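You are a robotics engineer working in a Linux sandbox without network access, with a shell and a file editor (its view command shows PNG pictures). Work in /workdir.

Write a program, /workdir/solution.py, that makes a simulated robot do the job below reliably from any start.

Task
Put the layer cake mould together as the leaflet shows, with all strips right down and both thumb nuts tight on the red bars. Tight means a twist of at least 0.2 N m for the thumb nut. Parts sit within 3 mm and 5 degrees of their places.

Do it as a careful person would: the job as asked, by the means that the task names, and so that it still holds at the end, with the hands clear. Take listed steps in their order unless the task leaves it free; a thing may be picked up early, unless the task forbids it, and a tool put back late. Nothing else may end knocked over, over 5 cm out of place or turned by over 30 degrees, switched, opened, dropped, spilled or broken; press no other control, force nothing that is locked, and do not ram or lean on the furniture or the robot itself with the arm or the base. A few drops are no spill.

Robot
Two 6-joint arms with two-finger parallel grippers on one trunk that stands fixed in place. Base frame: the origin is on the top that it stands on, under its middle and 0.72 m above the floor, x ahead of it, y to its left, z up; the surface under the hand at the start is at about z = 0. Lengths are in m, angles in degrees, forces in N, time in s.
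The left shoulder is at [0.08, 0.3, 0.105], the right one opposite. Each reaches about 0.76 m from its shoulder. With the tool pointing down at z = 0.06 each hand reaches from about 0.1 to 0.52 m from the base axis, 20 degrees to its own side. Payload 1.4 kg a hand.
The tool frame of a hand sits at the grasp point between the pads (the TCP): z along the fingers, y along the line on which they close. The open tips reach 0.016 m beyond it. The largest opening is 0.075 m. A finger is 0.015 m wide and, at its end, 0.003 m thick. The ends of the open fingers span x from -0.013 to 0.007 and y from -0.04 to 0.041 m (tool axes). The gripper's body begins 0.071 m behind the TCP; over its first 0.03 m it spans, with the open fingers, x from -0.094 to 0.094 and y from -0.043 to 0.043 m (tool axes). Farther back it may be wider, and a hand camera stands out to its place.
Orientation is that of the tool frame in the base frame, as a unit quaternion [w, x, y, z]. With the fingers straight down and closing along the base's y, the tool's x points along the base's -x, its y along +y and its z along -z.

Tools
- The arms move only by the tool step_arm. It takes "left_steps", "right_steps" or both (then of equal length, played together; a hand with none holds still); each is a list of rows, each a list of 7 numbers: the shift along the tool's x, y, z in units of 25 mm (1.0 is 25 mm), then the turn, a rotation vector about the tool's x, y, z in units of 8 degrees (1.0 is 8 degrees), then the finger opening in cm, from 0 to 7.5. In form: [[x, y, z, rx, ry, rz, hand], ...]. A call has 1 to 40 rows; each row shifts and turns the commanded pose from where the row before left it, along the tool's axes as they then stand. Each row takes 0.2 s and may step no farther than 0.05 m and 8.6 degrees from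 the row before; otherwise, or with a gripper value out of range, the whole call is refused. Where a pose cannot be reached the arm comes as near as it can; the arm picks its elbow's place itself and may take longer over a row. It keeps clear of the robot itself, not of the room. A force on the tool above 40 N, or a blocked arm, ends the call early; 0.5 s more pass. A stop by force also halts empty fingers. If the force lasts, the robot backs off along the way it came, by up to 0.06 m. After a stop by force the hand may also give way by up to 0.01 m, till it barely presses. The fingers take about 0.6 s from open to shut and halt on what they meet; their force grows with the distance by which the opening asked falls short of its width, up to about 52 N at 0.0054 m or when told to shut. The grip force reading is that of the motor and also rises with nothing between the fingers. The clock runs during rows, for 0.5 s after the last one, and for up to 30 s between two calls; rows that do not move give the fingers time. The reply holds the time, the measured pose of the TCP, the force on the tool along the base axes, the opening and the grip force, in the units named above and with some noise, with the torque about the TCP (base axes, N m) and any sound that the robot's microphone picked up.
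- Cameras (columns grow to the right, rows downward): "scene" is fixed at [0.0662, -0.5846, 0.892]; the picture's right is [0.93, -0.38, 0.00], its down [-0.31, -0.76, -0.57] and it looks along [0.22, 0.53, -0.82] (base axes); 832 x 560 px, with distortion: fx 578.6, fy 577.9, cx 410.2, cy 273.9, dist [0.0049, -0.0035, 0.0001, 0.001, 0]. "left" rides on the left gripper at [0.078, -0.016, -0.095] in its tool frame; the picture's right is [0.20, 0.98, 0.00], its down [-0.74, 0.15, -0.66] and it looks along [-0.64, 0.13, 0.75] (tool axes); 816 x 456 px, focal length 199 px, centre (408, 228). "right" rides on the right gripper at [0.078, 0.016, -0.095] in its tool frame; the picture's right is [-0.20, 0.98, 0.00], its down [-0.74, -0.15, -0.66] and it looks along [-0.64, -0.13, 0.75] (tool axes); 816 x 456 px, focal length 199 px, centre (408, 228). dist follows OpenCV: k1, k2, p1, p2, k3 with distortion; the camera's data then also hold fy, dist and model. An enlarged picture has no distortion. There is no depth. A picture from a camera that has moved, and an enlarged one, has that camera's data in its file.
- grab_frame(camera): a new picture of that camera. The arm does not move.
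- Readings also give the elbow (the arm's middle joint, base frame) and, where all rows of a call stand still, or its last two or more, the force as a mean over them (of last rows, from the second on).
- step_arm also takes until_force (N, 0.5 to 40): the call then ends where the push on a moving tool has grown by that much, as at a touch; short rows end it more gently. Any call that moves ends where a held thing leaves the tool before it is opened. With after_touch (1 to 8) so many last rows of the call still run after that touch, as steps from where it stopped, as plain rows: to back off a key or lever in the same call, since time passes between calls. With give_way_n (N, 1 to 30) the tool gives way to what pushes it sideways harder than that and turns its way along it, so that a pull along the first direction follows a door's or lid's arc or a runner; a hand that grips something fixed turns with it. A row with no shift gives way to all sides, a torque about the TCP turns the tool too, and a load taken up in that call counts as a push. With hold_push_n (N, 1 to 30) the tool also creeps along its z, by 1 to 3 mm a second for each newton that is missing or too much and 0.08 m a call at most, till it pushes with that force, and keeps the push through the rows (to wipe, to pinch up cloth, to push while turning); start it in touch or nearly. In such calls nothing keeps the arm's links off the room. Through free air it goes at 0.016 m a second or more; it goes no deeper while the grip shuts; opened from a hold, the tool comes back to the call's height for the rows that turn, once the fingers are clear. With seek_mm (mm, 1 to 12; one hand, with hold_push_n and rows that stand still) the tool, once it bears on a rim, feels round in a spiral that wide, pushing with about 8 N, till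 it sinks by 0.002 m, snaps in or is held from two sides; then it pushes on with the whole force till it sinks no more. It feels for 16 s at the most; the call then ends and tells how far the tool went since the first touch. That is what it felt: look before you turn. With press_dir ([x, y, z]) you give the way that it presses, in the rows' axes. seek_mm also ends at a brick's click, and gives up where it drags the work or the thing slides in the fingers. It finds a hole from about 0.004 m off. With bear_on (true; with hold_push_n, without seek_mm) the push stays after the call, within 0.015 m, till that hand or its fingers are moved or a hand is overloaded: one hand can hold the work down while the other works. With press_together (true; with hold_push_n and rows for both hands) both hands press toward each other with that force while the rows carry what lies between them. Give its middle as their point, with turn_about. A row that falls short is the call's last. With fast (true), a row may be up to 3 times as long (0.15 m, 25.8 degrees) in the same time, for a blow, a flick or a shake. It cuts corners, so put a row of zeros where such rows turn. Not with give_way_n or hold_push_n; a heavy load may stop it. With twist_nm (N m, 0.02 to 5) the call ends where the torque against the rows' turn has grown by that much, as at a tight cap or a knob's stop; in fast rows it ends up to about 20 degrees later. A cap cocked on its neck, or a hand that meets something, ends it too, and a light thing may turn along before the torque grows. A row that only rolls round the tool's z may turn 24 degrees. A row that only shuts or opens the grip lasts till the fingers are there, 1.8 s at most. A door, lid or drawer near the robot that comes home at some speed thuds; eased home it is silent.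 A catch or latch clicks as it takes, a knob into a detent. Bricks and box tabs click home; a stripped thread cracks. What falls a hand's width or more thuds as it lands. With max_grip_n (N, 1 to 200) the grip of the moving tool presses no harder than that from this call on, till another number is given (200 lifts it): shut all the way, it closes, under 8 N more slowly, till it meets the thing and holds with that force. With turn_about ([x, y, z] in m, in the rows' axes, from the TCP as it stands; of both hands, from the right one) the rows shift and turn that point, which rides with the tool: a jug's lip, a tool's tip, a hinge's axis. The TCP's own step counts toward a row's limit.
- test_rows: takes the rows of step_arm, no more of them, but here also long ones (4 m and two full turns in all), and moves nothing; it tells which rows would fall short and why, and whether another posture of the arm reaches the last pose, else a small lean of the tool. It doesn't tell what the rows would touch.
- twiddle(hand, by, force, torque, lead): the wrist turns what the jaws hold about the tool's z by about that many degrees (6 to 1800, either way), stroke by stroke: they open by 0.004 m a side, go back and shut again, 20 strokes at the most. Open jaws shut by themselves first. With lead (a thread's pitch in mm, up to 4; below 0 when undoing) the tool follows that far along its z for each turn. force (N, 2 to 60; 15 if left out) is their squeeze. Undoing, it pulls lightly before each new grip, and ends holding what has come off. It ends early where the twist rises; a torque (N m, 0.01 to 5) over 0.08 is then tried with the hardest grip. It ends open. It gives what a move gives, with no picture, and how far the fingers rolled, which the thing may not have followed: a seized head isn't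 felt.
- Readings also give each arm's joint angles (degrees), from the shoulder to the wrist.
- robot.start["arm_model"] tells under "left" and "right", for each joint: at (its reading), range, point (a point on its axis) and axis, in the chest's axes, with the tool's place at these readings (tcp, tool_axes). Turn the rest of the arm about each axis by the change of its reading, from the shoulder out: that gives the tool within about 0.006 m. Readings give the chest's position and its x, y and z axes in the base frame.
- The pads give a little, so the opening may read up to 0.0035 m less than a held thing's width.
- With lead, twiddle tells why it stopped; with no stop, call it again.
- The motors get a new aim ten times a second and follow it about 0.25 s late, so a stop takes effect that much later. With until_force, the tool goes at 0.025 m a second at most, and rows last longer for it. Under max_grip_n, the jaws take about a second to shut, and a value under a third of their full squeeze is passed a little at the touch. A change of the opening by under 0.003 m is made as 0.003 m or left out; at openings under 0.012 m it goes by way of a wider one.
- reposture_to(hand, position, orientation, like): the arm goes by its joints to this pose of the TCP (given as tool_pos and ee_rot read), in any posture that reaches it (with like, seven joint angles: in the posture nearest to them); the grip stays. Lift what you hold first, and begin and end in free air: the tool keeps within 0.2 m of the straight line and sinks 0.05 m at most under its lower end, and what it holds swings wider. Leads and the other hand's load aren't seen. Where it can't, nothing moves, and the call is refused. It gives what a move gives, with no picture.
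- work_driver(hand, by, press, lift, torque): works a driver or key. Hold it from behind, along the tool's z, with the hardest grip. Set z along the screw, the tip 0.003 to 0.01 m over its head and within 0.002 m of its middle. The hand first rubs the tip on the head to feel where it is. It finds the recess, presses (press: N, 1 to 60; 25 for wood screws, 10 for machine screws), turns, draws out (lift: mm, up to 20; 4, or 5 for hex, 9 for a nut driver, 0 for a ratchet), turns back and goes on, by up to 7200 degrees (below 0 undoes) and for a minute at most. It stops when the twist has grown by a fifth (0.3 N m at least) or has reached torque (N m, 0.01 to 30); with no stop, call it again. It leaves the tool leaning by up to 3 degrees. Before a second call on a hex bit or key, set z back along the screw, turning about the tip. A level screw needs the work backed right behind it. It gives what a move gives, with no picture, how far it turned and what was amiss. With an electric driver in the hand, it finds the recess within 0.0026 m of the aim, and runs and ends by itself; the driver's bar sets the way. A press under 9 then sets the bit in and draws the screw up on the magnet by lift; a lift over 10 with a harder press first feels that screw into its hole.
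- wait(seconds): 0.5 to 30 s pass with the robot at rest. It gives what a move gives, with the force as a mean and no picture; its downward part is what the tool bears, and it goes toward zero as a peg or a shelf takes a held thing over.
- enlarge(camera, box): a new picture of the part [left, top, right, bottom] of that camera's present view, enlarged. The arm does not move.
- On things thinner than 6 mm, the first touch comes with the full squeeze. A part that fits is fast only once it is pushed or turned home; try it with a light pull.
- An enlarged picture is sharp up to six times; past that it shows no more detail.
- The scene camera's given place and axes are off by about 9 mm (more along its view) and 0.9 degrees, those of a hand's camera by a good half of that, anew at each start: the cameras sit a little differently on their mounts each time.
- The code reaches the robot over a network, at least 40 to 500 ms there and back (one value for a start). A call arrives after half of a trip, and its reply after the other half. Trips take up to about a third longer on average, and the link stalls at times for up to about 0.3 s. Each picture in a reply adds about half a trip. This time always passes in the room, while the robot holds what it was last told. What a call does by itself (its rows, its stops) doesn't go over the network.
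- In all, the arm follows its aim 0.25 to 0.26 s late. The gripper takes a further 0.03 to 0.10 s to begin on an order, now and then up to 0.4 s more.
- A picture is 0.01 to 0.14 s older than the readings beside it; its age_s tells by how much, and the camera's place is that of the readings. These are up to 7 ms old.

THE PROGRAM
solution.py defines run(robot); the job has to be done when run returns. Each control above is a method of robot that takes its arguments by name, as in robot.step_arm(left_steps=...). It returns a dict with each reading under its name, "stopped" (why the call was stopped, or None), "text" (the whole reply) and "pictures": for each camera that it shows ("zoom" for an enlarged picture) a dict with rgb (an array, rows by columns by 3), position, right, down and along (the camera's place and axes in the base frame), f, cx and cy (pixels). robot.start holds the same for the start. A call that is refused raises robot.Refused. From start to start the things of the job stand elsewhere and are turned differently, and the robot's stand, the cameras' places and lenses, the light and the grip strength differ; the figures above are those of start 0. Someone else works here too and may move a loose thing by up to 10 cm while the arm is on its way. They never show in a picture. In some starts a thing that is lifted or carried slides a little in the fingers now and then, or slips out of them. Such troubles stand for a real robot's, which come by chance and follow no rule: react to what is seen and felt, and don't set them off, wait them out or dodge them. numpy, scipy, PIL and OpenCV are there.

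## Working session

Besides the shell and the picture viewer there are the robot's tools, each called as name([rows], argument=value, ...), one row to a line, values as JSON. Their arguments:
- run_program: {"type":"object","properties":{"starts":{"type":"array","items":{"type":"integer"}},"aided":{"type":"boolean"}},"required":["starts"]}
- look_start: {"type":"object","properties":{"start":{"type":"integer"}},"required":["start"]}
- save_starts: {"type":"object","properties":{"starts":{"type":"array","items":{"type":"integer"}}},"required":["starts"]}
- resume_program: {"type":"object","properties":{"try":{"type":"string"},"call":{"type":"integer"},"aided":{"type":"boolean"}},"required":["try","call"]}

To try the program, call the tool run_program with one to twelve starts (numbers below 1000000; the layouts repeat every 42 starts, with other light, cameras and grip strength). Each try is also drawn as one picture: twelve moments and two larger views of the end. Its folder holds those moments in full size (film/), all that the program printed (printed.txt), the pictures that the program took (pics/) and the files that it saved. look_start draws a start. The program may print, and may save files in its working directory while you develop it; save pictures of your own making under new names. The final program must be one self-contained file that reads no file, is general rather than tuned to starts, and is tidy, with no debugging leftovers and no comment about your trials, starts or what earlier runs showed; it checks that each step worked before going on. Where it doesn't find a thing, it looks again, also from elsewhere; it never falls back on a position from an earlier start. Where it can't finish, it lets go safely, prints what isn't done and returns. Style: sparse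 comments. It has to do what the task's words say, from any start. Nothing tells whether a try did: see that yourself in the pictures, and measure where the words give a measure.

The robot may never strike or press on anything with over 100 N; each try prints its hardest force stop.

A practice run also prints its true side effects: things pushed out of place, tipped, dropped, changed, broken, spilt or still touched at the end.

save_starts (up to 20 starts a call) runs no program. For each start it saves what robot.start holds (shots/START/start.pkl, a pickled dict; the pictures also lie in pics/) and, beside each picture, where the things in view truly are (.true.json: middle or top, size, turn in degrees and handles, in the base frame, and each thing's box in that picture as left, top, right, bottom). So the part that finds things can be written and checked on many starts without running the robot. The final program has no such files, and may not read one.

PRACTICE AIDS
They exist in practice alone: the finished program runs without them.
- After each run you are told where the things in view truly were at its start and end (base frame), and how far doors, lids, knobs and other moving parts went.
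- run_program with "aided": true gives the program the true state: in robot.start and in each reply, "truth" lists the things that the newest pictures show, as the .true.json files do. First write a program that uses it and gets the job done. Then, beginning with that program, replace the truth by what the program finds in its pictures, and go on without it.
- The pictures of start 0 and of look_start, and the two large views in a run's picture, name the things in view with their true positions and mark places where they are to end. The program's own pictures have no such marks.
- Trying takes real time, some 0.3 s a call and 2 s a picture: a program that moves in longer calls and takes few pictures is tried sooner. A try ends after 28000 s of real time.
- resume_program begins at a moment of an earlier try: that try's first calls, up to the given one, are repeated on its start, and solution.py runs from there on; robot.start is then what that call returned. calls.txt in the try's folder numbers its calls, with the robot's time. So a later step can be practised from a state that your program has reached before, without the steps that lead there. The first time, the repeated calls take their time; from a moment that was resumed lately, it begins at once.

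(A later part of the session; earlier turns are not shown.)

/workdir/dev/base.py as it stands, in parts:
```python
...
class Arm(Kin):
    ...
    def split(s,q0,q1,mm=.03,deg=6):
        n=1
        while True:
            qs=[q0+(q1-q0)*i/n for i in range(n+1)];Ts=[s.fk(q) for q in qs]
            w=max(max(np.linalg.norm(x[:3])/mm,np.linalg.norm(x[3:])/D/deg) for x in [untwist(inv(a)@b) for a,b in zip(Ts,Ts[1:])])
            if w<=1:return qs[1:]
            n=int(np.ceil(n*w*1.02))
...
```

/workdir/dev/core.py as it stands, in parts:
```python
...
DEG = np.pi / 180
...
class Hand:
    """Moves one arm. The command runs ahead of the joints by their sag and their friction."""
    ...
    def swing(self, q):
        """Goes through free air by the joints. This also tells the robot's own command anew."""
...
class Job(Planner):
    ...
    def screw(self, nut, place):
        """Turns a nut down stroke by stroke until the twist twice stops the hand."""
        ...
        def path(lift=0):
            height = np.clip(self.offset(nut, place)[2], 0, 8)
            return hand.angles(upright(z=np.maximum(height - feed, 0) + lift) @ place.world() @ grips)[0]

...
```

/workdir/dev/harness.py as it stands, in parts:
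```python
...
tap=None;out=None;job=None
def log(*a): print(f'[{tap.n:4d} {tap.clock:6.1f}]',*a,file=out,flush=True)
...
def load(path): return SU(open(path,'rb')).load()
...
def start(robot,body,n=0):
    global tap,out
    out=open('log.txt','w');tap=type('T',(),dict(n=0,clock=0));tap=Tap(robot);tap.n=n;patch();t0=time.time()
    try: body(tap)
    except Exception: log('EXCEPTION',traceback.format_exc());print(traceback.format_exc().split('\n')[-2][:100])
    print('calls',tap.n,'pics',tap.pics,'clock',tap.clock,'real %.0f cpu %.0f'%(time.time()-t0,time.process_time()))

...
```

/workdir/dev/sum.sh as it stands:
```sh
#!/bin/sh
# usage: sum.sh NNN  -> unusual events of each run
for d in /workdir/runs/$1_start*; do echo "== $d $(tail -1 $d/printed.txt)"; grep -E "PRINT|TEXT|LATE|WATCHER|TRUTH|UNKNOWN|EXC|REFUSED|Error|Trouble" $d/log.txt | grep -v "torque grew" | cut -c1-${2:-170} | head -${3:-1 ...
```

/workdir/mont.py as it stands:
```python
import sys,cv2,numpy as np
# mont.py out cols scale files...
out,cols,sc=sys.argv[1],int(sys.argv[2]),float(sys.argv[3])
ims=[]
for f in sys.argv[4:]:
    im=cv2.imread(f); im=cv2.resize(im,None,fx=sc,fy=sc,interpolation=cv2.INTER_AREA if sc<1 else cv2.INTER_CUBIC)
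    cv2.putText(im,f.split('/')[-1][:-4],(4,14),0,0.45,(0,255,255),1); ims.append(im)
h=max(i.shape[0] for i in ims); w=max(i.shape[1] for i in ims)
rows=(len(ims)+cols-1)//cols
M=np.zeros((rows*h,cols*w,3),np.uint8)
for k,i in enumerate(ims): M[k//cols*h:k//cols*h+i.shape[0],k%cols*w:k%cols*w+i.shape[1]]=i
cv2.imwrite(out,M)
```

View /workdir/runs/061_start116/film.png

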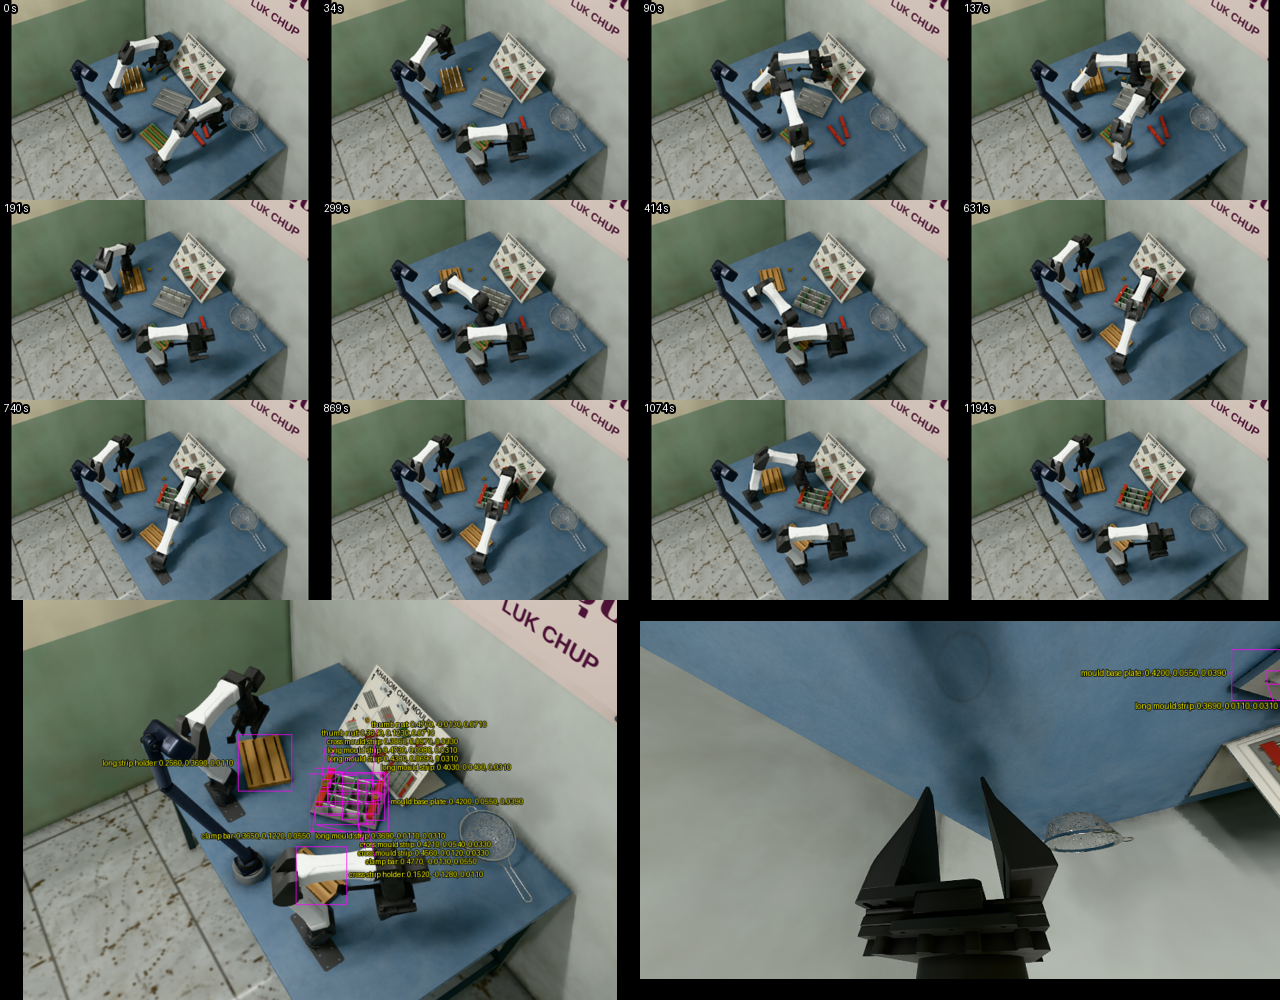

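```bash
cd /workdir; cat > solution.py <<'E'
import sys; sys.path.insert(0,'/workdir/dev')
import harness as H, core
def run(robot): H.start(robot,core.run)
E
python mont.py tmp/m.png 4 0.45 runs/061_start116/pics/{438,452,467,486,514,540,562,578}_right.png
```

```text
(no output)
```

run_program(starts=[116], aided=true)

```text
start 116: the program ran to its end; ended at 1162 s after 649 calls; force stops 0; side effects: none; picture: runs/062_start116/film.png
truly, at the start (base frame, m): mould base plate middle [0.399, 0.051, 0.039], turned 121.0 degrees; long mould strip middle [0.2, 0.388, 0.031], turned -108.0 degrees; long mould strip middle [0.238, 0.375, 0.031], turned -108.0 degrees; long mould strip middle [0.276, 0.363, 0.031], turned -108.0 degrees; long mould strip middle [0.314, 0.35, 0.031], turned -108.0 degrees; cross mould strip middle [0.114, -0.136, 0.029], turned -79.0 degrees; cross mould strip middle [0.153, -0.128, 0.029], turned -79.0 degrees; cross mould strip middle [0.192, -0.121, 0.029], turned -79.0 degrees; clamp bar middle [0.378, -0.243, 0.008], turned -91.0 degrees; clamp bar middle [0.46, -0.222, 0.008], turned -113.0 degrees; thumb nut middle [0.468, 0.263, 0.008], turned -41.0 degrees; thumb nut middle [0.425, 0.396, 0.008], turned -56.0 degrees; long strip holder middle [0.257, 0.369, 0.011], turned -108.0 degrees; sieve middle [0.67, -0.39, 0.046], turned -100.0 degrees; leaflet middle [0.666, 0.145, 0.133], turned -92.0 degrees; cross strip holder middle [0.153, -0.128, 0.011], turned -79.0 degrees
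truly, at the end (base frame, m): mould base plate middle [0.414, 0.052, 0.039], turned 127.0 degrees; long mould strip middle [0.361, 0.011, 0.031], turned 127.0 degrees; long mould strip middle [0.469, 0.092, 0.031], turned 127.0 degrees; long mould strip middle [0.397, 0.038, 0.031], turned 127.0 degrees; long mould strip middle [0.433, 0.065, 0.031], turned 127.0 degrees; cross mould strip middle [0.415, 0.051, 0.033], turned 37.0 degrees; cross mould strip middle [0.448, 0.008, 0.033], turned -143.0 degrees; cross mould strip middle [0.381, 0.096, 0.033], turned 37.0 degrees; clamp bar middle [0.362, 0.122, 0.055], turned -143.0 degrees; clamp bar middle [0.467, -0.017, 0.055], turned -143.0 degrees; thumb nut middle [0.467, -0.018, 0.071], turned -136.0 degrees; thumb nut middle [0.361, 0.122, 0.071], turned 14.0 degrees; long strip holder middle [0.256, 0.369, 0.011], turned -108.0 degrees; cross strip holder middle [0.153, -0.128, 0.011], turned -79.0 degrees
calls 649 pics 180 clock 1162.2 real 1641 cpu 193
```

```bash
cd /workdir; cp dev/solution_060.py solution.py; dev/sum.sh 062 170 30; sed -n '/SNAPSHOT screw/,$p' runs/062_start116/log.txt | grep -vE "track|grip|bar clamp" | cut -c1-165 | head -48
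```

```text
== /workdir/runs/062_start116 calls 649 pics 180 clock 1162.2 real 1641 cpu 193
[ 367  577.4] TRUTH moved thumb nut [536. 276.   8.] -45.0 0 was [array([468., 263.,   8.]), array([425., 396.,   8.])]
[ 367  577.4] PRINT Once more: the thumb nut is not where it was
[ 429  682.9] TRUTH moved mould base plate [402.  51.  39.] 122.0 0 was [399.  51.  39.]
[ 436  699.5] TRUTH moved mould base plate [406.  51.  39.] 124.0 0 was [array([399.,  51.,  39.]), array([402.,  51.,  39.])]
[ 442  716.2] PRINT Once more: the right arm was held up
[ 448  724.0] TRUTH moved mould base plate [412.  52.  39.] 126.0 0 was [array([399.,  51.,  39.]), array([402.,  51.,  39.]), array([406.,  51.,  39.])]
[ 450  729.5] PRINT Once more: the right arm was held up
[ 456  737.5] TRUTH moved mould base plate [415.  53.  39.] 128.0 0 was [array([399.,  51.,  39.]), array([402.,  51.,  39.]), array([406.,  51.,  39.]), array([412.,  52
[ 477  783.0] LATE [-2.64 -1.42 -1.89  0.42 -0.18 -0.26]
[ 401  624.2] SNAPSHOT screw
[ 401  624.2] plan stroke right 16 lean 10
[ 402  627.6]   follow left miss [-0.01  0.19  0.61 -0.04 -0.02 -0.02] [-3.86  0.05 -3.55 -0.06 -0.75  0.02] F [-4.9  4.3 -2.6] gap 44.2
[ 403  629.3]   swing left [-30. -25. 113.  75.  90.   0.] miss [-0.02  0.07  0.11 -0.05 -0.48  0.5 ] sag [0. 0. 0. 0. 0. 0.]
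[ 404  630.4]   follow left miss [ 0.15  0.09 -0.27 -0.05 -0.05 -0.01] [ 1.33  0.55  0.68 -0.08  0.23 -0.16] F [1.8 0.  2.4] gap 44.2
[ 405  632.0]   swing right [35.43 39.91 48.05 71.72 87.71  6.97] miss [-0.08  0.   -1.13  1.26 -0.19 -0.03] sag [0. 0. 0. 0. 0. 0.]
[ 406  633.1]   follow right miss [-0.03 -0.21  0.42  0.    0.19 -0.03] [-1.36  0.95  0.   -0.22 -0.2   0.  ] F [-6.5 -4.4 -3.7] gap 44.2
[ 407  633.1]   confirm right base plate blur 1.7 sup 0.74 chi 5 moved [-0.39  0.06 -0.   -0.    0.   -0.1 ] b0.60/225 c0.78/193 c0.82/165 t0.81/108 l0.59/116 l0.62/
[ 408  635.6]   follow right miss [-0.03  0.99 -1.07  0.52 -0.02 -0.02] [ 0.72  0.12 -3.07 -0.03 -0.44 -0.01] F [3.2 2.6 2.4] gap 44.2
[ 409  637.8]   follow right miss [ 0.05 -0.19 -0.99  0.2   0.01  0.07] [ 2.21  2.25  5.34 -0.91  0.28  0.16] F [-6.7 -4.4 -4.6] gap 44.2
[ 410  637.8]   confirm right base plate blur 1.2 sup 0.75 chi 34 moved [-1.46 -0.18  0.02 -0.    0.    0.07] b0.61/210 c0.75/189 c0.73/131 t0.76/112 l0.78/116 l0.75
[ 410  637.8] stroke thumb nut off [-0.21  0.09  7.31  0.24  0.22  0.06] F [-6.7 -4.4 -4.6] gap 44.2 truth [0.444, -0.025, 0.078] -92.0 0 [0.07, 0.086]
[ 412  643.5]   settle right [-2.19 -1.94 -3.39  0.64 -0.39 -0.09]
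[ 414  649.9]   follow right miss [-0.03  0.26  0.29  0.19 -0.96  0.5 ] [-3.44  0.64 -2.42 -0.43 -1.12 -0.42] F [-1.5 -1.1  0.6] gap 26.6
[ 416  654.3]   follow right miss [-0.13 -0.26  0.7  -0.03 -0.2  -0.41] [-1.27 -1.66 -0.85  0.42  0.07  0.2 ] F [7.9 4.7 2.4] gap 43.8
[ 417  654.3]   confirm right base plate blur 1.4 sup 0.76 chi 22 moved [-0.13  0.78  0.01 -0.    0.    0.5 ] b0.65/203 c0.76/193 c0.83/127 t0.77/111 l0.79/121 l0.82
[ 417  654.3] stroke thumb nut off [-0.23  0.02  6.77  0.27  0.35  0.06] F [7.9 4.7 2.4] gap 43.8 truth [0.445, -0.024, 0.078] 119.0 0 [0.07, 0.086]
[ 417  654.3]   settle right [ 0.12  0.35 -0.99  0.49  0.22  0.87]
[ 419  661.6]   follow right miss [ 0.18 -0.5   0.56 -0.22 -0.21  0.78] [-2.02 -0.3   1.77  0.23 -0.16 -0.62] F [-1.4 -1.5  0.1] gap 28.5
[ 421  666.0]   follow right miss [ 0.04  0.16 -1.01  0.45  0.1   0.15] [ 1.01  1.24  2.99 -0.39  0.02 -0.04] F [-1.7 -1.3 -1. ] gap 44.5
[ 422  666.0]   confirm right base plate blur 1.4 sup 0.76 chi 2 moved [ 0.11  0.17  0.   -0.   -0.    0.09] b0.60/213 c0.74/191 c0.80/133 t0.80/111 l0.82/119 l0.78/
[ 422  666.0] stroke thumb nut off [-0.28 -0.07  6.3   0.29  0.49  0.06] F [-1.7 -1.3 -1. ] gap 44.5 truth [0.445, -0.024, 0.077] -29.0 0 [0.069, 0.085]
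[ 424  671.8]   settle right [-0.69 -1.79 -1.23  0.48 -0.23 -0.18]
[ 426  678.5]   follow right miss [ 0.23 -0.39  1.14 -0.14 -1.28  0.48] [-6.52  1.13 -0.57 -0.18 -1.39 -0.15] F [3.  1.2 2.4] gap 28.5
[ 428  682.9]   follow right miss [ 0.03 -0.2  -0.    0.16  0.1  -0.16] [ 0.07 -0.47  1.58 -0.07 -0.09  0.2 ] F [8.1 4.9 3.4] gap 44.5
[ 429  682.9] TRUTH moved mould base plate [402.  51.  39.] 122.0 0 was [399.  51.  39.]
[ 429  682.9]   confirm right base plate blur 1.4 sup 0.75 chi 22 moved [ 0.61  0.85  0.   -0.   -0.    0.58] b0.62/201 c0.75/189 c0.77/132 t0.78/111 l0.80/121 l0.77
[ 429  682.9] stroke thumb nut off [-0.31 -0.05  5.68  0.24  0.62  0.07] F [8.1 4.9 3.4] gap 44.5 truth [0.448, -0.024, 0.077] 178.0 0 [0.069, 0.085]
[ 431  688.7]   settle right [-1.44 -6.88  1.88  1.16 -0.25 -0.13]
[ 433  695.1]   follow right miss [ 0.08 -0.74  1.01  0.93 -2.21  0.3 ] [-8.61  4.58  3.29 -0.46 -2.46 -0.03] F [7.  5.5 3.4] gap 26.9
[ 435  699.5]   follow right miss [-0.1   0.03 -0.69  0.71  0.03  0.24] [-0.54 -0.7   2.86  0.02 -0.04 -0.35] F [9.7 7.  2.4] gap 43.8
[ 436  699.5] TRUTH moved mould base plate [406.  51.  39.] 124.0 0 was [array([399.,  51.,  39.]), array([402.,  51.,  39.])]
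[ 436  699.5]   confirm right base plate blur 1.4 sup 0.74 chi 156 moved [ 3.63  1.27  0.   -0.   -0.    1.41] b0.57/206 c0.75/193 c0.77/134 t0.80/95 l0.81/120 l0.78
[ 436  699.5] stroke thumb nut off [-0.31 -0.08  5.26  0.26  0.74  0.07] F [9.7 7.  2.4] gap 43.8 truth [0.454, -0.022, 0.076] 34.0 0 [0.068, 0.084]
[ 438  705.3]   settle right [ -3.48 -11.92  -1.04   2.63  -0.85  -0.67]
[ 440  711.8]   follow right miss [ 0.24 -0.22  0.81  2.45 -3.13  0.3 ] [-14.94   8.59   1.01  -1.76  -3.93   0.46] F [ 3.   1.8 -0.6] gap 26.9
[ 442  716.2] PRINT Once more: the right arm was held up
[ 442  716.2] SNAPSHOT recover
[ 444  718.4] SNAPSHOT screw
[ 444  718.4] plan stroke right 16 lean 20
[ 445  721.6]   follow right miss [ 0.07 -0.36 -0.14 -2.36 -0.1  -0.02] [ 4.05 10.5   2.41 -2.66  0.81  0.59] F [6.8 4.9 2.7] gap 43.8
[ 446  722.9]   swing right [35.59 34.95 56.52 62.88 87.68  4.26] miss [-0.08 -0.19 -0.26 -0.03 -0.33  0.06] sag [0. 0. 0. 0. 0. 0.]
[ 447  724.0]   follow right miss [ 0.04 -0.08  0.39  0.08  0.06 -0.23] [-2.03  0.14 -0.74 -0.07 -0.38  0.27] F [7.3 4.9 1.2] gap 43.8
[ 448  724.0] TRUTH moved mould base plate [412.  52.  39.] 126.0 0 was [array([399.,  51.,  39.]), array([402.,  51.,  39.]), array([406.,  51.,  39.])]
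[ 448  724.0]   CONFIRM-NOT right base plate blur 2.2 sup 0.39 chi 295 moved [ 0.  0. -0.  0. -0.  0.] b0.31/186 c0.24/196 c0.49/161 t0.19/111 l0.43/119 l0.33/106 l0
[ 448  724.0]   confirm right base plate blur 27.0 sup 0.73 chi 4 moved [5.47 5.91 0.   0.   0.   2.85] b0.65/162 c0.68/202 c0.78/161 t0.79/111 l0.58/127 l0.71/115 l
[ 449  727.4]   follow right miss [-0.13 -0.47 -0.1  -0.28 -0.12 -0.16] [3.02 0.82 3.56 0.07 0.85 0.06] F [6.  4.7 2.3] gap 43.8
[ 450  729.5] PRINT Once more: the right arm was held up
```

```bash
cd /workdir; cat > solution.py <<'E'
import sys,os,re; sys.path.insert(0,'/workdir/dev')
import harness as H, core, numpy as np
from core import *
def body(robot):
    job=H.load('/workdir/runs/062_start116/state0401.pkl')
    sd=Hand.send
    def send(h,commands,*a,**k):
        t=H.tap.clock;r=sd(h,commands,*a,**k);c=np.array(commands)
        if h.side=='right': H.log('SEND n%d dt%.1f'%(len(c),H.tap.clock-t),'cmd',h.command/DEG,'c-q',(h.command-h.arm.q)/DEG,'sag',h.sag/DEG,'min3 %.1f'%(c[:,2].min()/DEG),'j3',H.tap.last['right_joint angles'][2])
        return r
    Hand.send=send
    H.log('limits',job.hands[1].arm.low/DEG,job.hands[1].arm.high/DEG)
    job.screw(*job.snap)
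def run(robot): H.start(robot,body,401)
E
```

```text
(no output)
```

resume_program(try="062_start116", call=401, aided=true)

```text
start 116: the program ran to its end; ended at 841 s after 98 calls; force stops 0; side effects: chan nut is still touched; picture: runs/063_start116/film.png
truly, at the start (base frame, m): mould base plate middle [0.399, 0.051, 0.039], turned 121.0 degrees; long mould strip middle [0.2, 0.388, 0.031], turned -108.0 degrees; long mould strip middle [0.238, 0.375, 0.031], turned -108.0 degrees; long mould strip middle [0.276, 0.363, 0.031], turned -108.0 degrees; long mould strip middle [0.314, 0.35, 0.031], turned -108.0 degrees; cross mould strip middle [0.114, -0.136, 0.029], turned -79.0 degrees; cross mould strip middle [0.153, -0.128, 0.029], turned -79.0 degrees; cross mould strip middle [0.192, -0.121, 0.029], turned -79.0 degrees; clamp bar middle [0.378, -0.243, 0.008], turned -91.0 degrees; clamp bar middle [0.46, -0.222, 0.008], turned -113.0 degrees; thumb nut middle [0.468, 0.263, 0.008], turned -41.0 degrees; thumb nut middle [0.425, 0.396, 0.008], turned -56.0 degrees; long strip holder middle [0.257, 0.369, 0.011], turned -108.0 degrees; sieve middle [0.67, -0.39, 0.046], turned -100.0 degrees; leaflet middle [0.666, 0.145, 0.133], turned -92.0 degrees; cross strip holder middle [0.153, -0.128, 0.011], turned -79.0 degrees
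truly, at the end (base frame, m): mould base plate middle [0.403, 0.051, 0.039], turned 122.0 degrees; long mould strip middle [0.346, 0.014, 0.031], turned 122.0 degrees; long mould strip middle [0.46, 0.087, 0.031], turned 122.0 degrees; long mould strip middle [0.384, 0.038, 0.031], turned 122.0 degrees; long mould strip middle [0.422, 0.063, 0.031], turned 122.0 degrees; cross mould strip middle [0.403, 0.05, 0.033], turned 32.0 degrees; cross mould strip middle [0.432, 0.004, 0.033], turned -148.0 degrees; cross mould strip middle [0.374, 0.097, 0.033], turned 32.0 degrees; clamp bar middle [0.356, 0.126, 0.055], turned -148.0 degrees; clamp bar middle [0.45, -0.024, 0.055], turned -148.0 degrees; thumb nut middle [0.45, -0.023, 0.071], turned -116.0 degrees; thumb nut middle [0.425, 0.396, 0.008], turned -56.0 degrees; long strip holder middle [0.256, 0.369, 0.011], turned -108.0 degrees; leaflet middle [0.666, 0.145, 0.133], turned -92.0 degrees; cross strip holder middle [0.153, -0.128, 0.011], turned -79.0 degrees; sieve middle [0.67, -0.39, 0.046], turned -100.0 degrees
core.Trouble: the right arm was held up
calls 499 pics 17 clock 840.7 real 348 cpu 13
```

```bash
cd /workdir; cp dev/solution_060.py solution.py; grep -E "SEND|limits|Trouble|TEXT" runs/063_start116/log.txt | sed 's/  */ /g' | cut -c1-190 | head -42
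```

```text
[ 401 0.0] limits [-143. -83. 38. -83. 7. -113.] [168. 113. 170. 83. 173. 113.]
[ 406 632.9] SEND n2 dt1.0 cmd [35.45 39.26 47.45 72.07 88.11 7.3 ] c-q [ 0.05 -0.75 -0.18 0.14 0.41 0.4 ] sag [0. 0. 0. 0. 0. 0.] min3 47.5 j3 0.0
[ 408 635.8] SEND n5 dt2.9 cmd [35.71 45.27 44.56 74.39 88.24 7.44] c-q [ 0.01 0.58 -0.12 0.1 0.24 0.34] sag [ 0.01 -0.03 0.12 -0.06 0. 0.02] min3 41.6 j3 0.0
[ 409 638.0] SEND n7 dt2.2 cmd [ 37.2 45.28 45.54 80.51 76.81 -71.41] c-q [ 0.28 -1.24 0.41 0.29 -0.38 -0.61] sag [-0.06 0.15 -0.06 0.09 -0.05 0.03] min3 42.6 j3 0.0
[ 411 641.3] SEND n9 dt3.3 cmd [ 37.34 45.84 44.49 81.24 77.02 -71.19] c-q [ 0.1 -0.47 -0.11 0.16 -0.07 -0.09] sag [-0.03 -0.03 -0.09 0.26 -0.03 -0.07] min3 43.4 j3 0.0
[ 412 643.8] SEND n9 dt2.5 cmd [ 37.4 45.62 44.48 81.19 76.99 -71.2 ] c-q [ 0.09 -0.26 -0.41 0.39 -0. -0.1 ] sag [ 0.03 -0.25 -0.1 0.21 -0.05 -0.08] min3 43.4 j3 0.0
[ 413 645.1] SEND n2 dt1.3 cmd [ 37.4 45.62 44.48 81.19 76.99 -71.2 ] c-q [ 0.13 -0.31 -0.31 0.35 -0.02 -0.01] sag [ 0.06 -0.26 -0.26 0.3 -0.03 -0.09] min3 44.5 j3 0.0
[ 414 650.1] SEND n22 dt5.0 cmd [34.18 46.39 43.74 81.84 96.84 75.62] c-q [-0.11 -0.02 -0.55 0.55 0.34 1.42] sag [ 0.06 -0.26 -0.26 0.3 -0.03 -0.09] min3 43.7 j3 0.0
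[ 415 651.5] SEND n2 dt1.4 cmd [34.18 46.39 43.74 81.84 96.84 75.62] c-q [-0.01 -0.05 0.31 0.63 0.33 0.82] sag [ 0.06 -0.26 -0.26 0.3 -0.03 -0.09] min3 43.7 j3 0.0
[ 416 654.5] SEND n12 dt3.0 cmd [ 37.57 44.93 45.13 80.8 76.73 -71.57] c-q [ 0.28 -0.93 0.4 0.02 -0.28 -0.37] sag [ 0.06 -0.26 -0.26 0.3 -0.03 -0.09] min3 42.2 j3 0.0
[ 418 656.7] SEND n2 dt2.2 cmd [ 37.57 44.93 45.13 80.8 76.73 -71.57] c-q [ 0.27 -0.81 0.1 0.21 -0.37 -0.37] sag [ 0.05 -0.26 -0.24 0.32 0.02 -0.09] min3 45.1 j3 0.0
[ 419 661.8] SEND n22 dt5.1 cmd [34.3 46.33 43.99 81.63 96.76 75.5 ] c-q [-0.06 0.25 -0.7 0.53 0.04 0.6 ] sag [ 0.05 -0.26 -0.24 0.32 0.02 -0.09] min3 44.0 j3 0.0
[ 420 663.1] SEND n2 dt1.3 cmd [34.3 46.33 43.99 81.63 96.76 75.5 ] c-q [-0.14 0.23 -0.6 0.44 -0.06 0.2 ] sag [ 0.05 -0.26 -0.24 0.32 0.02 -0.09] min3 44.0 j3 0.0
[ 421 666.2] SEND n12 dt3.1 cmd [ 37.61 45.2 44.71 80.99 76.68 -71.79] c-q [ 0.21 -0.81 0.81 -0.02 -0.43 -0.39] sag [ 0.05 -0.26 -0.24 0.32 0.02 -0.09] min3 41.8 j3 0.0
[ 423 669.5] SEND n9 dt3.3 cmd [ 37.31 46.04 44.1 81.33 76.95 -71.52] c-q [ 0.04 -0.14 -0.28 0.33 -0.05 -0.22] sag [ 0.03 -0.23 -0.1 0.32 0. -0.09] min3 43.1 j3 0.0
[ 424 671.2] SEND n2 dt1.7 cmd [ 37.31 46.04 44.1 81.33 76.95 -71.52] c-q [-0.03 0.05 -0. 0.41 -0.03 -0.32] sag [ 0.03 -0.18 -0.19 0.33 -0.03 -0.15] min3 44.1 j3 0.0
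[ 425 676.4] SEND n22 dt5.2 cmd [34.3 46.53 44. 81.59 96.64 75.49] c-q [-0.15 0.4 0. 0.52 -0.84 0.99] sag [ 0.03 -0.18 -0.19 0.33 -0.03 -0.15] min3 44.0 j3 0.0
[ 426 677.6] SEND n2 dt1.2 cmd [34.3 46.53 44. 81.59 96.64 75.49] c-q [-0.17 0.33 -0.3 0.38 -0.57 0.5 ] sag [ 0.03 -0.18 -0.19 0.33 -0.03 -0.15] min3 44.0 j3 0.0
[ 427 680.8] SEND n12 dt3.2 cmd [ 37.58 45.37 44.74 80.93 76.57 -71.86] c-q [ 0.21 -0.8 0.45 0.33 -0.64 -0.56] sag [ 0.03 -0.18 -0.19 0.33 -0.03 -0.15] min3 41.8 j3 0.0
[ 429 682.9] SEND n2 dt2.1 cmd [ 37.58 45.37 44.74 80.93 76.57 -71.86] c-q [ 0.2 -0.75 0.15 0.35 -0.53 -0.26] sag [ 0.01 -0.17 -0.18 0.43 -0.09 -0.19] min3 44.7 j3 0.0
[ 430 688.0] SEND n22 dt5.1 cmd [34.22 46.87 43.31 81.84 96.53 75. ] c-q [-0.21 0.11 -0.51 0.69 -0.65 1.9 ] sag [ 0.01 -0.17 -0.18 0.43 -0.09 -0.19] min3 43.0 j3 0.0
[ 431 689.3] SEND n2 dt1.3 cmd [34.22 46.87 43.31 81.84 96.53 75. ] c-q [-0.08 0.01 -0.17 0.65 -0.16 0.59] sag [ 0.01 -0.17 -0.18 0.43 -0.09 -0.19] min3 43.3 j3 0.0
[ 432 692.5] SEND n12 dt3.2 cmd [ 37.5 45.82 43.87 81.33 76.47 -72.31] c-q [ 0.24 -0.87 -0.04 0.41 -0.35 -0.51] sag [ 0.01 -0.17 -0.18 0.43 -0.09 -0.19] min3 40.9 j3 0.0
[ 434 694.5] SEND n2 dt2.0 cmd [ 37.5 45.82 43.87 81.33 76.47 -72.31] c-q [ 0.2 -0.79 -0.16 0.41 -0.33 -0.62] sag [ 0. -0.19 -0.32 0.53 -0.05 -0.2 ] min3 43.9 j3 0.0
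[ 435 699.6] SEND n22 dt5.1 cmd [34.21 46.99 43.28 81.85 96.52 75.04] c-q [-0.04 0.01 -0.43 0.62 -0.2 1.25] sag [ 0. -0.19 -0.32 0.53 -0.05 -0.2 ] min3 43.3 j3 0.0
[ 436 700.9] SEND n2 dt1.3 cmd [34.21 46.99 43.28 81.85 96.52 75.04] c-q [-0.05 0.06 0.27 0.76 -0.2 0.24] sag [ 0. -0.19 -0.32 0.53 -0.05 -0.2 ] min3 43.3 j3 0.0
[ 437 704.1] SEND n12 dt3.2 cmd [ 37.47 45.75 44.11 81.3 76.5 -72.33] c-q [ 0.26 -0.63 0.5 0.38 -0.29 -0.54] sag [ 0. -0.19 -0.32 0.53 -0.05 -0.2 ] min3 41.1 j3 0.0
[ 439 707.5] SEND n9 dt3.4 cmd [ 37.24 46.52 43.58 81.72 76.86 -72.13] c-q [ 0.06 0.1 -0.69 0.86 -0.05 -0.02] sag [ 0. -0.13 -0.25 0.59 -0. -0.21] min3 42.5 j3 0.0
[ 440 708.8] SEND n2 dt1.3 cmd [ 37.24 46.52 43.58 81.72 76.86 -72.13] c-q [ 0.13 0.03 -0.51 0.82 0.06 -0.03] sag [ 0.03 -0.02 -0.47 0.73 -0.02 -0.12] min3 43.6 j3 0.0
[ 441 713.9] SEND n22 dt5.1 cmd [34.25 47.17 43.2 81.99 96.52 75.03] c-q [-0.13 0.46 -0.78 0.92 -0.39 0.73] sag [ 0.03 -0.02 -0.47 0.73 -0.02 -0.12] min3 43.2 j3 0.0
[ 442 715.2] SEND n2 dt1.3 cmd [34.25 47.17 43.2 81.99 96.52 75.03] c-q [-0.11 0.45 -0.81 0.9 -0.3 0.33] sag [ 0.03 -0.02 -0.47 0.73 -0.02 -0.12] min3 43.2 j3 0.0
[ 443 718.3] SEND n12 dt3.1 cmd [ 37.52 45.95 44.04 81.44 76.47 -72.31] c-q [ 0.22 -0.86 -0.77 0.62 -0.52 -0.82] sag [ 0.03 -0.02 -0.47 0.73 -0.02 -0.12] min3 41.1 j3 0.0
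[ 445 721.6] SEND n9 dt3.3 cmd [ 37.16 46.71 43.03 81.91 76.92 -72.03] c-q [ 0.07 0.1 -0.68 1.01 0.01 -0.13] sag [ 0.01 -0.07 -0.65 0.8 -0.05 -0.24] min3 42.0 j3 0.0
[ 446 722.9] SEND n2 dt1.3 cmd [ 37.16 46.71 43.03 81.91 76.92 -72.03] c-q [ 0.05 0.22 -0.97 1.01 0.12 -0.34] sag [ 0.04 0.01 -0.67 0.9 -0.02 -0.19] min3 43.0 j3 0.0
[ 447 728.0] SEND n22 dt5.1 cmd [34.18 47.16 43.13 82.11 96.54 75.11] c-q [-0.19 0.25 -0.28 0.9 -0.77 1.61] sag [ 0.04 0.01 -0.67 0.9 -0.02 -0.19] min3 43.1 j3 0.0
[ 448 729.3] SEND n2 dt1.3 cmd [34.18 47.16 43.13 82.11 96.54 75.11] c-q [-0.15 0.16 -0.48 0.9 -0.55 0.31] sag [ 0.04 0.01 -0.67 0.9 -0.02 -0.19] min3 43.1 j3 0.0
[ 449 732.5] SEND n12 dt3.2 cmd [ 37.46 46.03 43.83 81.56 76.53 -72.29] c-q [ 0.28 -0.77 0.22 0.54 -0.38 -0.59] sag [ 0.04 0.01 -0.67 0.9 -0.02 -0.19] min3 40.9 j3 0.0
[ 451 735.2] SEND n2 dt2.7 cmd [ 37.46 46.03 43.83 81.56 76.53 -72.29] c-q [ 0.24 -0.44 -0.46 0.86 -0.46 -0.29] sag [ 0.04 -0.03 -0.58 0.9 -0.01 -0.22] min3 43.8 j3 0.0
[ 452 740.3] SEND n22 dt5.1 cmd [34.22 47.34 43.05 82.04 96.53 74.73] c-q [-0.05 0.25 -0.56 0.93 -0.08 1.83] sag [ 0.04 -0.03 -0.58 0.9 -0.01 -0.22] min3 43.0 j3 0.0
[ 453 741.5] SEND n2 dt1.2 cmd [34.22 47.34 43.05 82.04 96.53 74.73] c-q [-0.04 0.13 -0.45 0.85 0.01 0.63] sag [ 0.04 -0.03 -0.58 0.9 -0.01 -0.22] min3 43.0 j3 0.0
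[ 454 744.6] SEND n12 dt3.1 cmd [ 37.49 46.11 43.9 81.55 76.49 -72.58] c-q [ 0.32 -0.82 -0.02 0.54 -0.42 -0.38] sag [ 0.04 -0.03 -0.58 0.9 -0.01 -0.22] min3 41.0 j3 0.0
[ 456 746.8] SEND n2 dt2.2 cmd [ 37.49 46.11 43.9 81.55 76.49 -72.58] c-q [ 0.23 -0.77 -0.04 0.59 -0.52 -0.39] sag [ 0.05 -0.07 -0.59 0.9 -0.01 -0.18] min3 43.9 j3 0.0
```

```bash
cd /workdir; cmp solution.py dev/solution_060.py && echo "final in place"; grep -E "SEND|Trouble|TEXT" runs/063_start116/log.txt | sed 's/  */ /g' | cut -c1-175 | tail -16; echo; sed -n '/\[ 450 /,$p' runs/062_start116/log.txt | grep -E "follow|swing|settle|plan|PRINT|TEXT" | sed 's/  */ /g' | cut -c1-140 | head -22
```

```text
final in place
[ 486 819.1] SEND n2 dt1.2 cmd [34.22 47.1 43.95 81.06 96.49 74.55] c-q [ 0.05 -0.01 -0.16 0.37 -0.13 0.15] sag [ 0.07 -0.24 -0.42 0.59 -0.04 -0.3 ] min3 43.9 j3 0.0
[ 487 822.3] SEND n12 dt3.2 cmd [ 37.49 45.84 44.91 80.52 76.46 -72.83] c-q [ 0.29 -0.7 0.11 0.64 -0.24 -0.52] sag [ 0.07 -0.24 -0.42 0.59 -0.04 -0.3 ] min3 42.0 j3 0.0
[ 489 824.5] SEND n2 dt2.2 cmd [ 37.49 45.84 44.91 80.52 76.46 -72.83] c-q [ 0.24 -0.67 0.1 0.31 -0.26 -0.53] sag [ 0.06 -0.18 -0.44 0.71 0.02 -0.28] min3 44.9 j3 0.0
[ 490 829.0] TEXT step_arm stopped in row 14 (right hand): the torque grew by the amount asked; the commanded pose is now the measured one []
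[ 490 829.0] SEND n22 dt4.5 cmd [35.38 45.7 46.05 72.6 88.91 12.02] c-q [ 0.06 -0.18 -0.44 0.71 0.02 -0.28] sag [ 0.06 -0.18 -0.44 0.71 0.02 -0.28] min3 44.0 j3 0.0
[ 491 830.1] SEND n2 dt1.1 cmd [35.38 45.7 46.05 72.6 88.91 12.02] c-q [ 0.07 -0.18 -0.44 0.71 0.02 -0.38] sag [ 0.06 -0.18 -0.44 0.71 0.02 -0.28] min3 46.0 j3 0.0
[ 492 831.4] SEND n2 dt1.3 cmd [35.38 45.7 46.05 72.6 88.91 12.02] c-q [ 0.06 -0.17 -0.54 0.7 0.02 0.12] sag [ 0.06 -0.18 -0.44 0.71 0.02 -0.28] min3 46.0 j3 0.0
[ 493 833.7] SEND n8 dt2.3 cmd [ 37.48 45.85 45.06 80.53 76.51 -72.78] c-q [ 0.3 -1.03 0.05 0.51 -0.4 0.12] sag [ 0.06 -0.18 -0.44 0.71 0.02 -0.28] min3 42.2 j3 0.0
[ 495 835.8] SEND n2 dt2.1 cmd [ 37.48 45.85 45.06 80.53 76.51 -72.78] c-q [ 0.31 -0.52 -0.76 0.99 -0.41 0.12] sag [ 0.06 -0.24 -0.47 0.75 0.01 -0.1 ] min3 45.1 j3 0.0
[ 496 837.0] TEXT step_arm stopped in row 3 (right hand): the torque grew by the amount asked; the commanded pose is now the measured one []
[ 496 837.0] SEND n52 dt1.2 cmd [ 37.15 46.65 44.63 80.66 77.01 -72.1 ] c-q [ 0.06 -0.24 -0.47 0.75 0.01 -0.1 ] sag [ 0.06 -0.24 -0.47 0.75 0.01 -0.1 ] min3 43.9 j3 0.0
[ 497 838.1] SEND n2 dt1.1 cmd [ 37.15 46.65 44.63 80.66 77.01 -72.1 ] c-q [ 0.06 -0.24 -0.48 0.75 0.01 -0.1 ] sag [ 0.06 -0.24 -0.47 0.75 0.01 -0.1 ] min3 44.6 j3 0.0
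[ 498 839.4] SEND n2 dt1.3 cmd [ 37.15 46.65 44.63 80.66 77.01 -72.1 ] c-q [ 0.08 -0.25 -0.61 0.72 0. -0.01] sag [ 0.06 -0.24 -0.47 0.75 0.01 -0.1 ] min3 44.6 j3 0.0
[ 499 840.7] SEND n3 dt1.3 cmd [ 37.05 48.46 39.29 84.77 77.01 -72.23] c-q [-0.04 0.83 -2.26 4.18 0.01 -0.53] sag [ 0.06 -0.24 -0.47 0.75 0.01 -0.1 ] min3 39.3 j3 0.0
 raise Trouble(stopped or f"the {self.side} arm was held up")
core.Trouble: the right arm was held up

[ 450 729.5] PRINT Once more: the right arm was held up
[ 452 731.8] plan stroke right 15 lean 25
[ 453 735.0] follow right miss [ 0.07 -0.24 0.19 -0.56 -0.18 0.32] [ 1.73 1.43 0.61 -0.51 0.28 -0.04] F [6.5 3.7 3.3] gap 43.8
[ 454 736.4] swing right [34.58 31.39 63.47 54.51 86.44 0.87] miss [-0.02 -0.26 -0.11 -0.2 0.14 0.37] sag [0. 0. 0. 0. 0. 0.]
[ 455 737.5] follow right miss [-0.04 -0.18 -0.06 -0.05 -0.06 0.06] [ 1.09 0.1 1.54 0.04 0.3 -0.1 ] F [-1.4 -1. -1.8] gap 43.8
[ 457 740.2] follow right miss [-0.11 0.12 -0.44 0.06 0.1 -0.23] [ 1.94 1.42 0.61 -0.15 0.26 0.14] F [7.1 4.7 2.1] gap 43.8
[ 458 742.3] follow right miss [ 0.09 1.2 -1.61 0.81 0.06 -0.16] [-0.2 1.65 -2.61 0.38 -0.16 0.06] F [-9.7 -5. -4.8] gap 43.8
[ 460 745.7] settle right [ 0.16 0.26 1.02 -0.25 0.04 0.14]
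[ 462 751.6] follow right miss [-0.05 0.15 -0.53 0.59 0.38 0.67] [ 1.67 0.65 0.68 -0.33 0.3 -0.64] F [-7.5 -9.3 -0.4] gap 26.9
[ 464 755.9] follow right miss [-0.01 1.04 -0.8 0.16 -0.06 0.16] [-1.55 1.6 -4.43 0.36 -0.04 -0.34] F [-10.9 -4. -4.7] gap 44.2
[ 466 759.2] settle right [-0.47 -0.49 0.24 -0.07 0.11 -0.18]
[ 468 765.1] follow right miss [ 0.07 -0.41 0.62 -0.62 0.76 -0.01] [ 2.03 -0.02 0.13 0.13 0.85 -0.08] F [-6.9 -6.9 0.9] gap 26.9
[ 470 769.4] follow right miss [-0.04 1.36 -1.67 0.84 0.01 -0.07] [-1.44 1.83 -3.11 0.44 -0.13 -0.19] F [-10.7 -4.4 -4. ] gap 44.2
[ 472 772.7] settle right [-0.49 0.74 -0.33 -0.21 0.17 0.03]
[ 474 778.7] follow right miss [ 0.19 -0.37 0.74 -0.77 1.03 0.34] [ 1.55 -0.59 -0.48 0.07 1.1 -0.31] F [-8.6 -7.9 -0.4] gap 26.9
[ 476 783.0] follow right miss [ 0.07 1.16 -1.6 0.76 -0.09 -0.43] [ 0.18 1.9 -2.37 0.33 0.01 0.35] F [-10.7 -4.3 -4. ] gap 44.2
[ 478 786.4] settle right [-0.13 -0.69 0.15 0.04 -0. 0.06]
[ 480 792.4] follow right miss [ 0.08 -0.22 0.34 -0.51 1.03 -0.27] [ 2.63 -0.05 -0.32 0.04 1.09 0.2 ] F [-6.5 -6.7 0.7] gap 26.9
[ 482 796.5] follow right miss [-0.04 1.46 -1.75 1.25 -0.19 0.02] [-1.44 0.26 -3.6 0.86 -0.05 -0.45] F [-11.5 -6. -3.7] gap 44.2
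[ 485 802.4] settle right [ 0.81 0.06 1.37 -0.28 0. -0.04]
[ 487 808.4] follow right miss [ 0.09 -0.27 0.58 -0.64 0.93 -0.07] [ 1.94 -0.05 -0.82 0.01 0.97 0.04] F [-3.5 -4.1 0.3] gap 26.9
[ 489 812.6] follow right miss [-0. 1.34 -1.44 0.67 -0.01 -0.21] [-1.51 1.84 -4.02 0.49 -0.12 -0.03] F [-9.9 -4.4 -4.6] gap 44.2
```

```bash
cd /workdir; cat > solution.py <<'E'
import sys; sys.path.insert(0,'/workdir/dev')
import harness as H, core, numpy as np
from core import *
def body(robot):
    job=Job(robot);h=job.hands[1]
    H.log(robot.start['arm_model']['right']['range'])
    for a,b in (([0,43,44.6,80.6,77,-72],[0,45,39.3,84.8,77,-72]),([0,43,44.6,80.6,90,0],[0,45,39.3,84.8,90,0]),
                ([0,43,44.6,76,77,-72],[0,45,38,76,77,-72]),([0,33,54,80.6,77,-72],[0,33,54,85,77,-72]),([0,43,44.6,80.6,77,-72],[0,43,44.6,85,77,-72])):
        a,b=np.array(a)*DEG,np.array(b)*DEG
        h.swing(a);h.send([a,a]);H.log('A',h.command/DEG,(h.command-h.arm.q)/DEG)
        for c in ((a+b)/2,b,a):
            h.send([c]*3);H.log('B',h.command/DEG,(h.command-h.arm.q)/DEG,h.force,[l[:200] for l in H.tap.last['text'].split('\n') if 'right joints' in l] if c is b else '')
def run(robot): H.start(robot,body)
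E
```

```text
(no output)
```

run_program(starts=[116], aided=true)

```text
start 116: the program ran to its end; ended at 31 s after 25 calls; force stops 0; side effects: none; picture: runs/064_start116/film.png
truly, at the start (base frame, m): mould base plate middle [0.399, 0.051, 0.039], turned 121.0 degrees; long mould strip middle [0.2, 0.388, 0.031], turned -108.0 degrees; long mould strip middle [0.238, 0.375, 0.031], turned -108.0 degrees; long mould strip middle [0.276, 0.363, 0.031], turned -108.0 degrees; long mould strip middle [0.314, 0.35, 0.031], turned -108.0 degrees; cross mould strip middle [0.114, -0.136, 0.029], turned -79.0 degrees; cross mould strip middle [0.153, -0.128, 0.029], turned -79.0 degrees; cross mould strip middle [0.192, -0.121, 0.029], turned -79.0 degrees; clamp bar middle [0.378, -0.243, 0.008], turned -91.0 degrees; clamp bar middle [0.46, -0.222, 0.008], turned -113.0 degrees; thumb nut middle [0.468, 0.263, 0.008], turned -41.0 degrees; thumb nut middle [0.425, 0.396, 0.008], turned -56.0 degrees; long strip holder middle [0.257, 0.369, 0.011], turned -108.0 degrees; sieve middle [0.67, -0.39, 0.046], turned -100.0 degrees; leaflet middle [0.666, 0.145, 0.133], turned -92.0 degrees; cross strip holder middle [0.153, -0.128, 0.011], turned -79.0 degrees
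truly, at the end (base frame, m): mould base plate middle [0.399, 0.051, 0.039], turned 121.0 degrees; long mould strip middle [0.2, 0.388, 0.031], turned -108.0 degrees; long mould strip middle [0.238, 0.375, 0.031], turned -108.0 degrees; long mould strip middle [0.276, 0.363, 0.031], turned -108.0 degrees; long mould strip middle [0.314, 0.35, 0.031], turned -108.0 degrees; cross mould strip middle [0.114, -0.136, 0.029], turned -79.0 degrees; cross mould strip middle [0.153, -0.128, 0.029], turned -79.0 degrees; cross mould strip middle [0.192, -0.121, 0.029], turned -79.0 degrees; clamp bar middle [0.378, -0.243, 0.008], turned -91.0 degrees; clamp bar middle [0.46, -0.222, 0.008], turned -113.0 degrees; thumb nut middle [0.468, 0.263, 0.008], turned -41.0 degrees; thumb nut middle [0.425, 0.396, 0.008], turned -56.0 degrees; sieve middle [0.67, -0.39, 0.046], turned -100.0 degrees; long strip holder middle [0.257, 0.369, 0.011], turned -108.0 degrees; leaflet middle [0.666, 0.145, 0.133], turned -92.0 degrees; cross strip holder middle [0.153, -0.128, 0.011], turned -79.0 degrees
calls 25 pics 0 clock 31.2 real 23 cpu 1
```

```bash
cd /workdir; cp dev/solution_060.py solution.py; grep -v swing runs/064_start116/log.txt | sed 's/  */ /g' | cut -c1-330
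```

```text
[ 0 0.0] [[-148.0, 173.0], [-88.0, 118.0], [0.0, 0.0], [2.0, 175.0], [-88.0, 88.0], [2.0, 178.0], [-118.0, 118.0]]
[ 2 2.5] A [ 0. 43. 44.6 80.6 77. -72. ] [-0.05 0.55 -0.43 0.3 -0.12 -0.1 ]
[ 3 3.8] B [ 0. 44. 41.95 82.7 77. -72. ] [-0.11 0.43 -0.04 2.39 -0.1 -0.1 ] [-10.8 1.1 -6.9] 
[ 4 5.1] B [ 0. 45. 39.3 84.8 77. -72. ] [-0.12 1. -1.3 4.7 -0.19 -0.1 ] [-9.7 0.9 -4.9] ["right joints allow a turn about the tool's z of: [10.0, -40.0]"]
[ 5 6.4] B [ 0. 43. 44.6 80.6 77. -72. ] [-0.14 -1.23 0.87 0.07 -0.19 -0.11] [8.8 1.6 2.3] 
[ 7 8.9] A [ 0. 43. 44.6 80.6 90. 0. ] [-0.08 0.18 -1.38 0.25 0.09 0. ]
[ 8 10.1] B [ 0. 44. 41.95 82.7 90. 0. ] [-0.05 0.71 -0.66 2.38 0.08 0. ] [-9.7 -1.4 -5.9] 
[ 9 11.4] B [ 0. 45. 39.3 84.8 90. 0. ] [ 0.01 1. -1.22 4.77 0.1 0. ] [-10.7 0. -6.1] ["right joints allow a turn about the tool's z of: [120.0, -120.0]"]
[ 10 12.7] B [ 0. 43. 44.6 80.6 90. 0. ] [-0. -1.47 1.13 0.12 0.1 -0. ] [8.6 0.2 2.6] 
[ 12 15.3] A [ 0. 43. 44.6 76. 77. -72. ] [ 0.01 -0.42 -0.29 -0.27 0.1 -0.09]
[ 13 16.6] B [ 0. 44. 41.3 76. 77. -72. ] [-0.06 0.42 0.4 -0.11 -0.01 -0.1 ] [ 3.1 -0.2 2.4] 
[ 14 17.9] B [ 0. 45. 38. 76. 77. -72.] [ 0. 0.3 -0.22 0.17 0.1 -0.1 ] [5.8 0.1 2.6] ["right joints allow a turn about the tool's z of: [20.0, -40.0]"]
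[ 15 19.2] B [ 0. 43. 44.6 76. 77. -72. ] [ 0.08 -0.62 0.1 -0.28 0.11 -0.1 ] [10.4 0.6 3.8] 
[ 17 21.3] A [ 0. 33. 54. 80.6 77. -72. ] [ 0.03 0.08 -0.51 -0.3 -0.01 0.2 ]
[ 18 22.6] B [ 0. 33. 54. 82.8 77. -72. ] [-0.03 0.06 -0.08 0.16 -0.09 0.21] [-2.9 0.6 -1.8] 
[ 19 23.9] B [ 0. 33. 54. 85. 77. -72.] [ 0.05 0.01 0.05 2.05 -0.02 0.11] [2. 0.5 0.9] ["right joints allow a turn about the tool's z of: [20.0, -40.0]"]
[ 20 25.2] B [ 0. 33. 54. 80.6 77. -72. ] [ 0.02 0.07 -0.08 -0.46 -0.01 0.11] [-5.6 1.1 -2.6] 
[ 22 27.3] A [ 0. 43. 44.6 80.6 77. -72. ] [-0.01 -0.01 0.39 0.29 0. -0. ]
[ 23 28.6] B [ 0. 43. 44.6 82.8 77. -72. ] [-0.02 -0.03 0.06 1.96 0.01 -0.01] [-3.9 0.3 -3.1] 
[ 24 29.9] B [ 0. 43. 44.6 85. 77. -72. ] [-0.08 -0.11 -0.18 3.83 -0.11 0.01] [-1.9 -0.1 -3.5] ["right joints allow a turn about the tool's z of: [10.0, -40.0]"]
[ 25 31.2] B [ 0. 43. 44.6 80.6 77. -72. ] [ 0.01 -0.11 -0.29 0.02 -0. 0. ] [-4. 0. -2.] 
```

```bash
cd /workdir; cat > solution.py <<'E'
import sys; sys.path.insert(0,'/workdir/dev')
import harness as H, core, numpy as np
from core import *
def body(robot):
    job=Job(robot)
    for h,q1 in ((job.hands[1],-10),(job.hands[0],-10)):
      for q2,q3 in ((43,38),(43,41),(43,44),(40,47),(37,50),(33,54),(28,60),(20,70),(5,90),(25,41),(25,47),(25,54))[::1 if h.side=='right' else 3]:
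        a=np.array([q1,q2,q3,74,90,0])*DEG;h.swing(a);s=''
        for q4 in (78,80,82,84,87):
            b=a.copy();b[3]=q4*DEG;h.send([b]*2);s+=' %.1f/%.1f'%(h.arm.q[3]/DEG,h.arm.q[2]/DEG)
        H.log('LIM',h.side,q2,q3,s)
def run(robot): H.start(robot,body)
E
```

```text
(no output)
```

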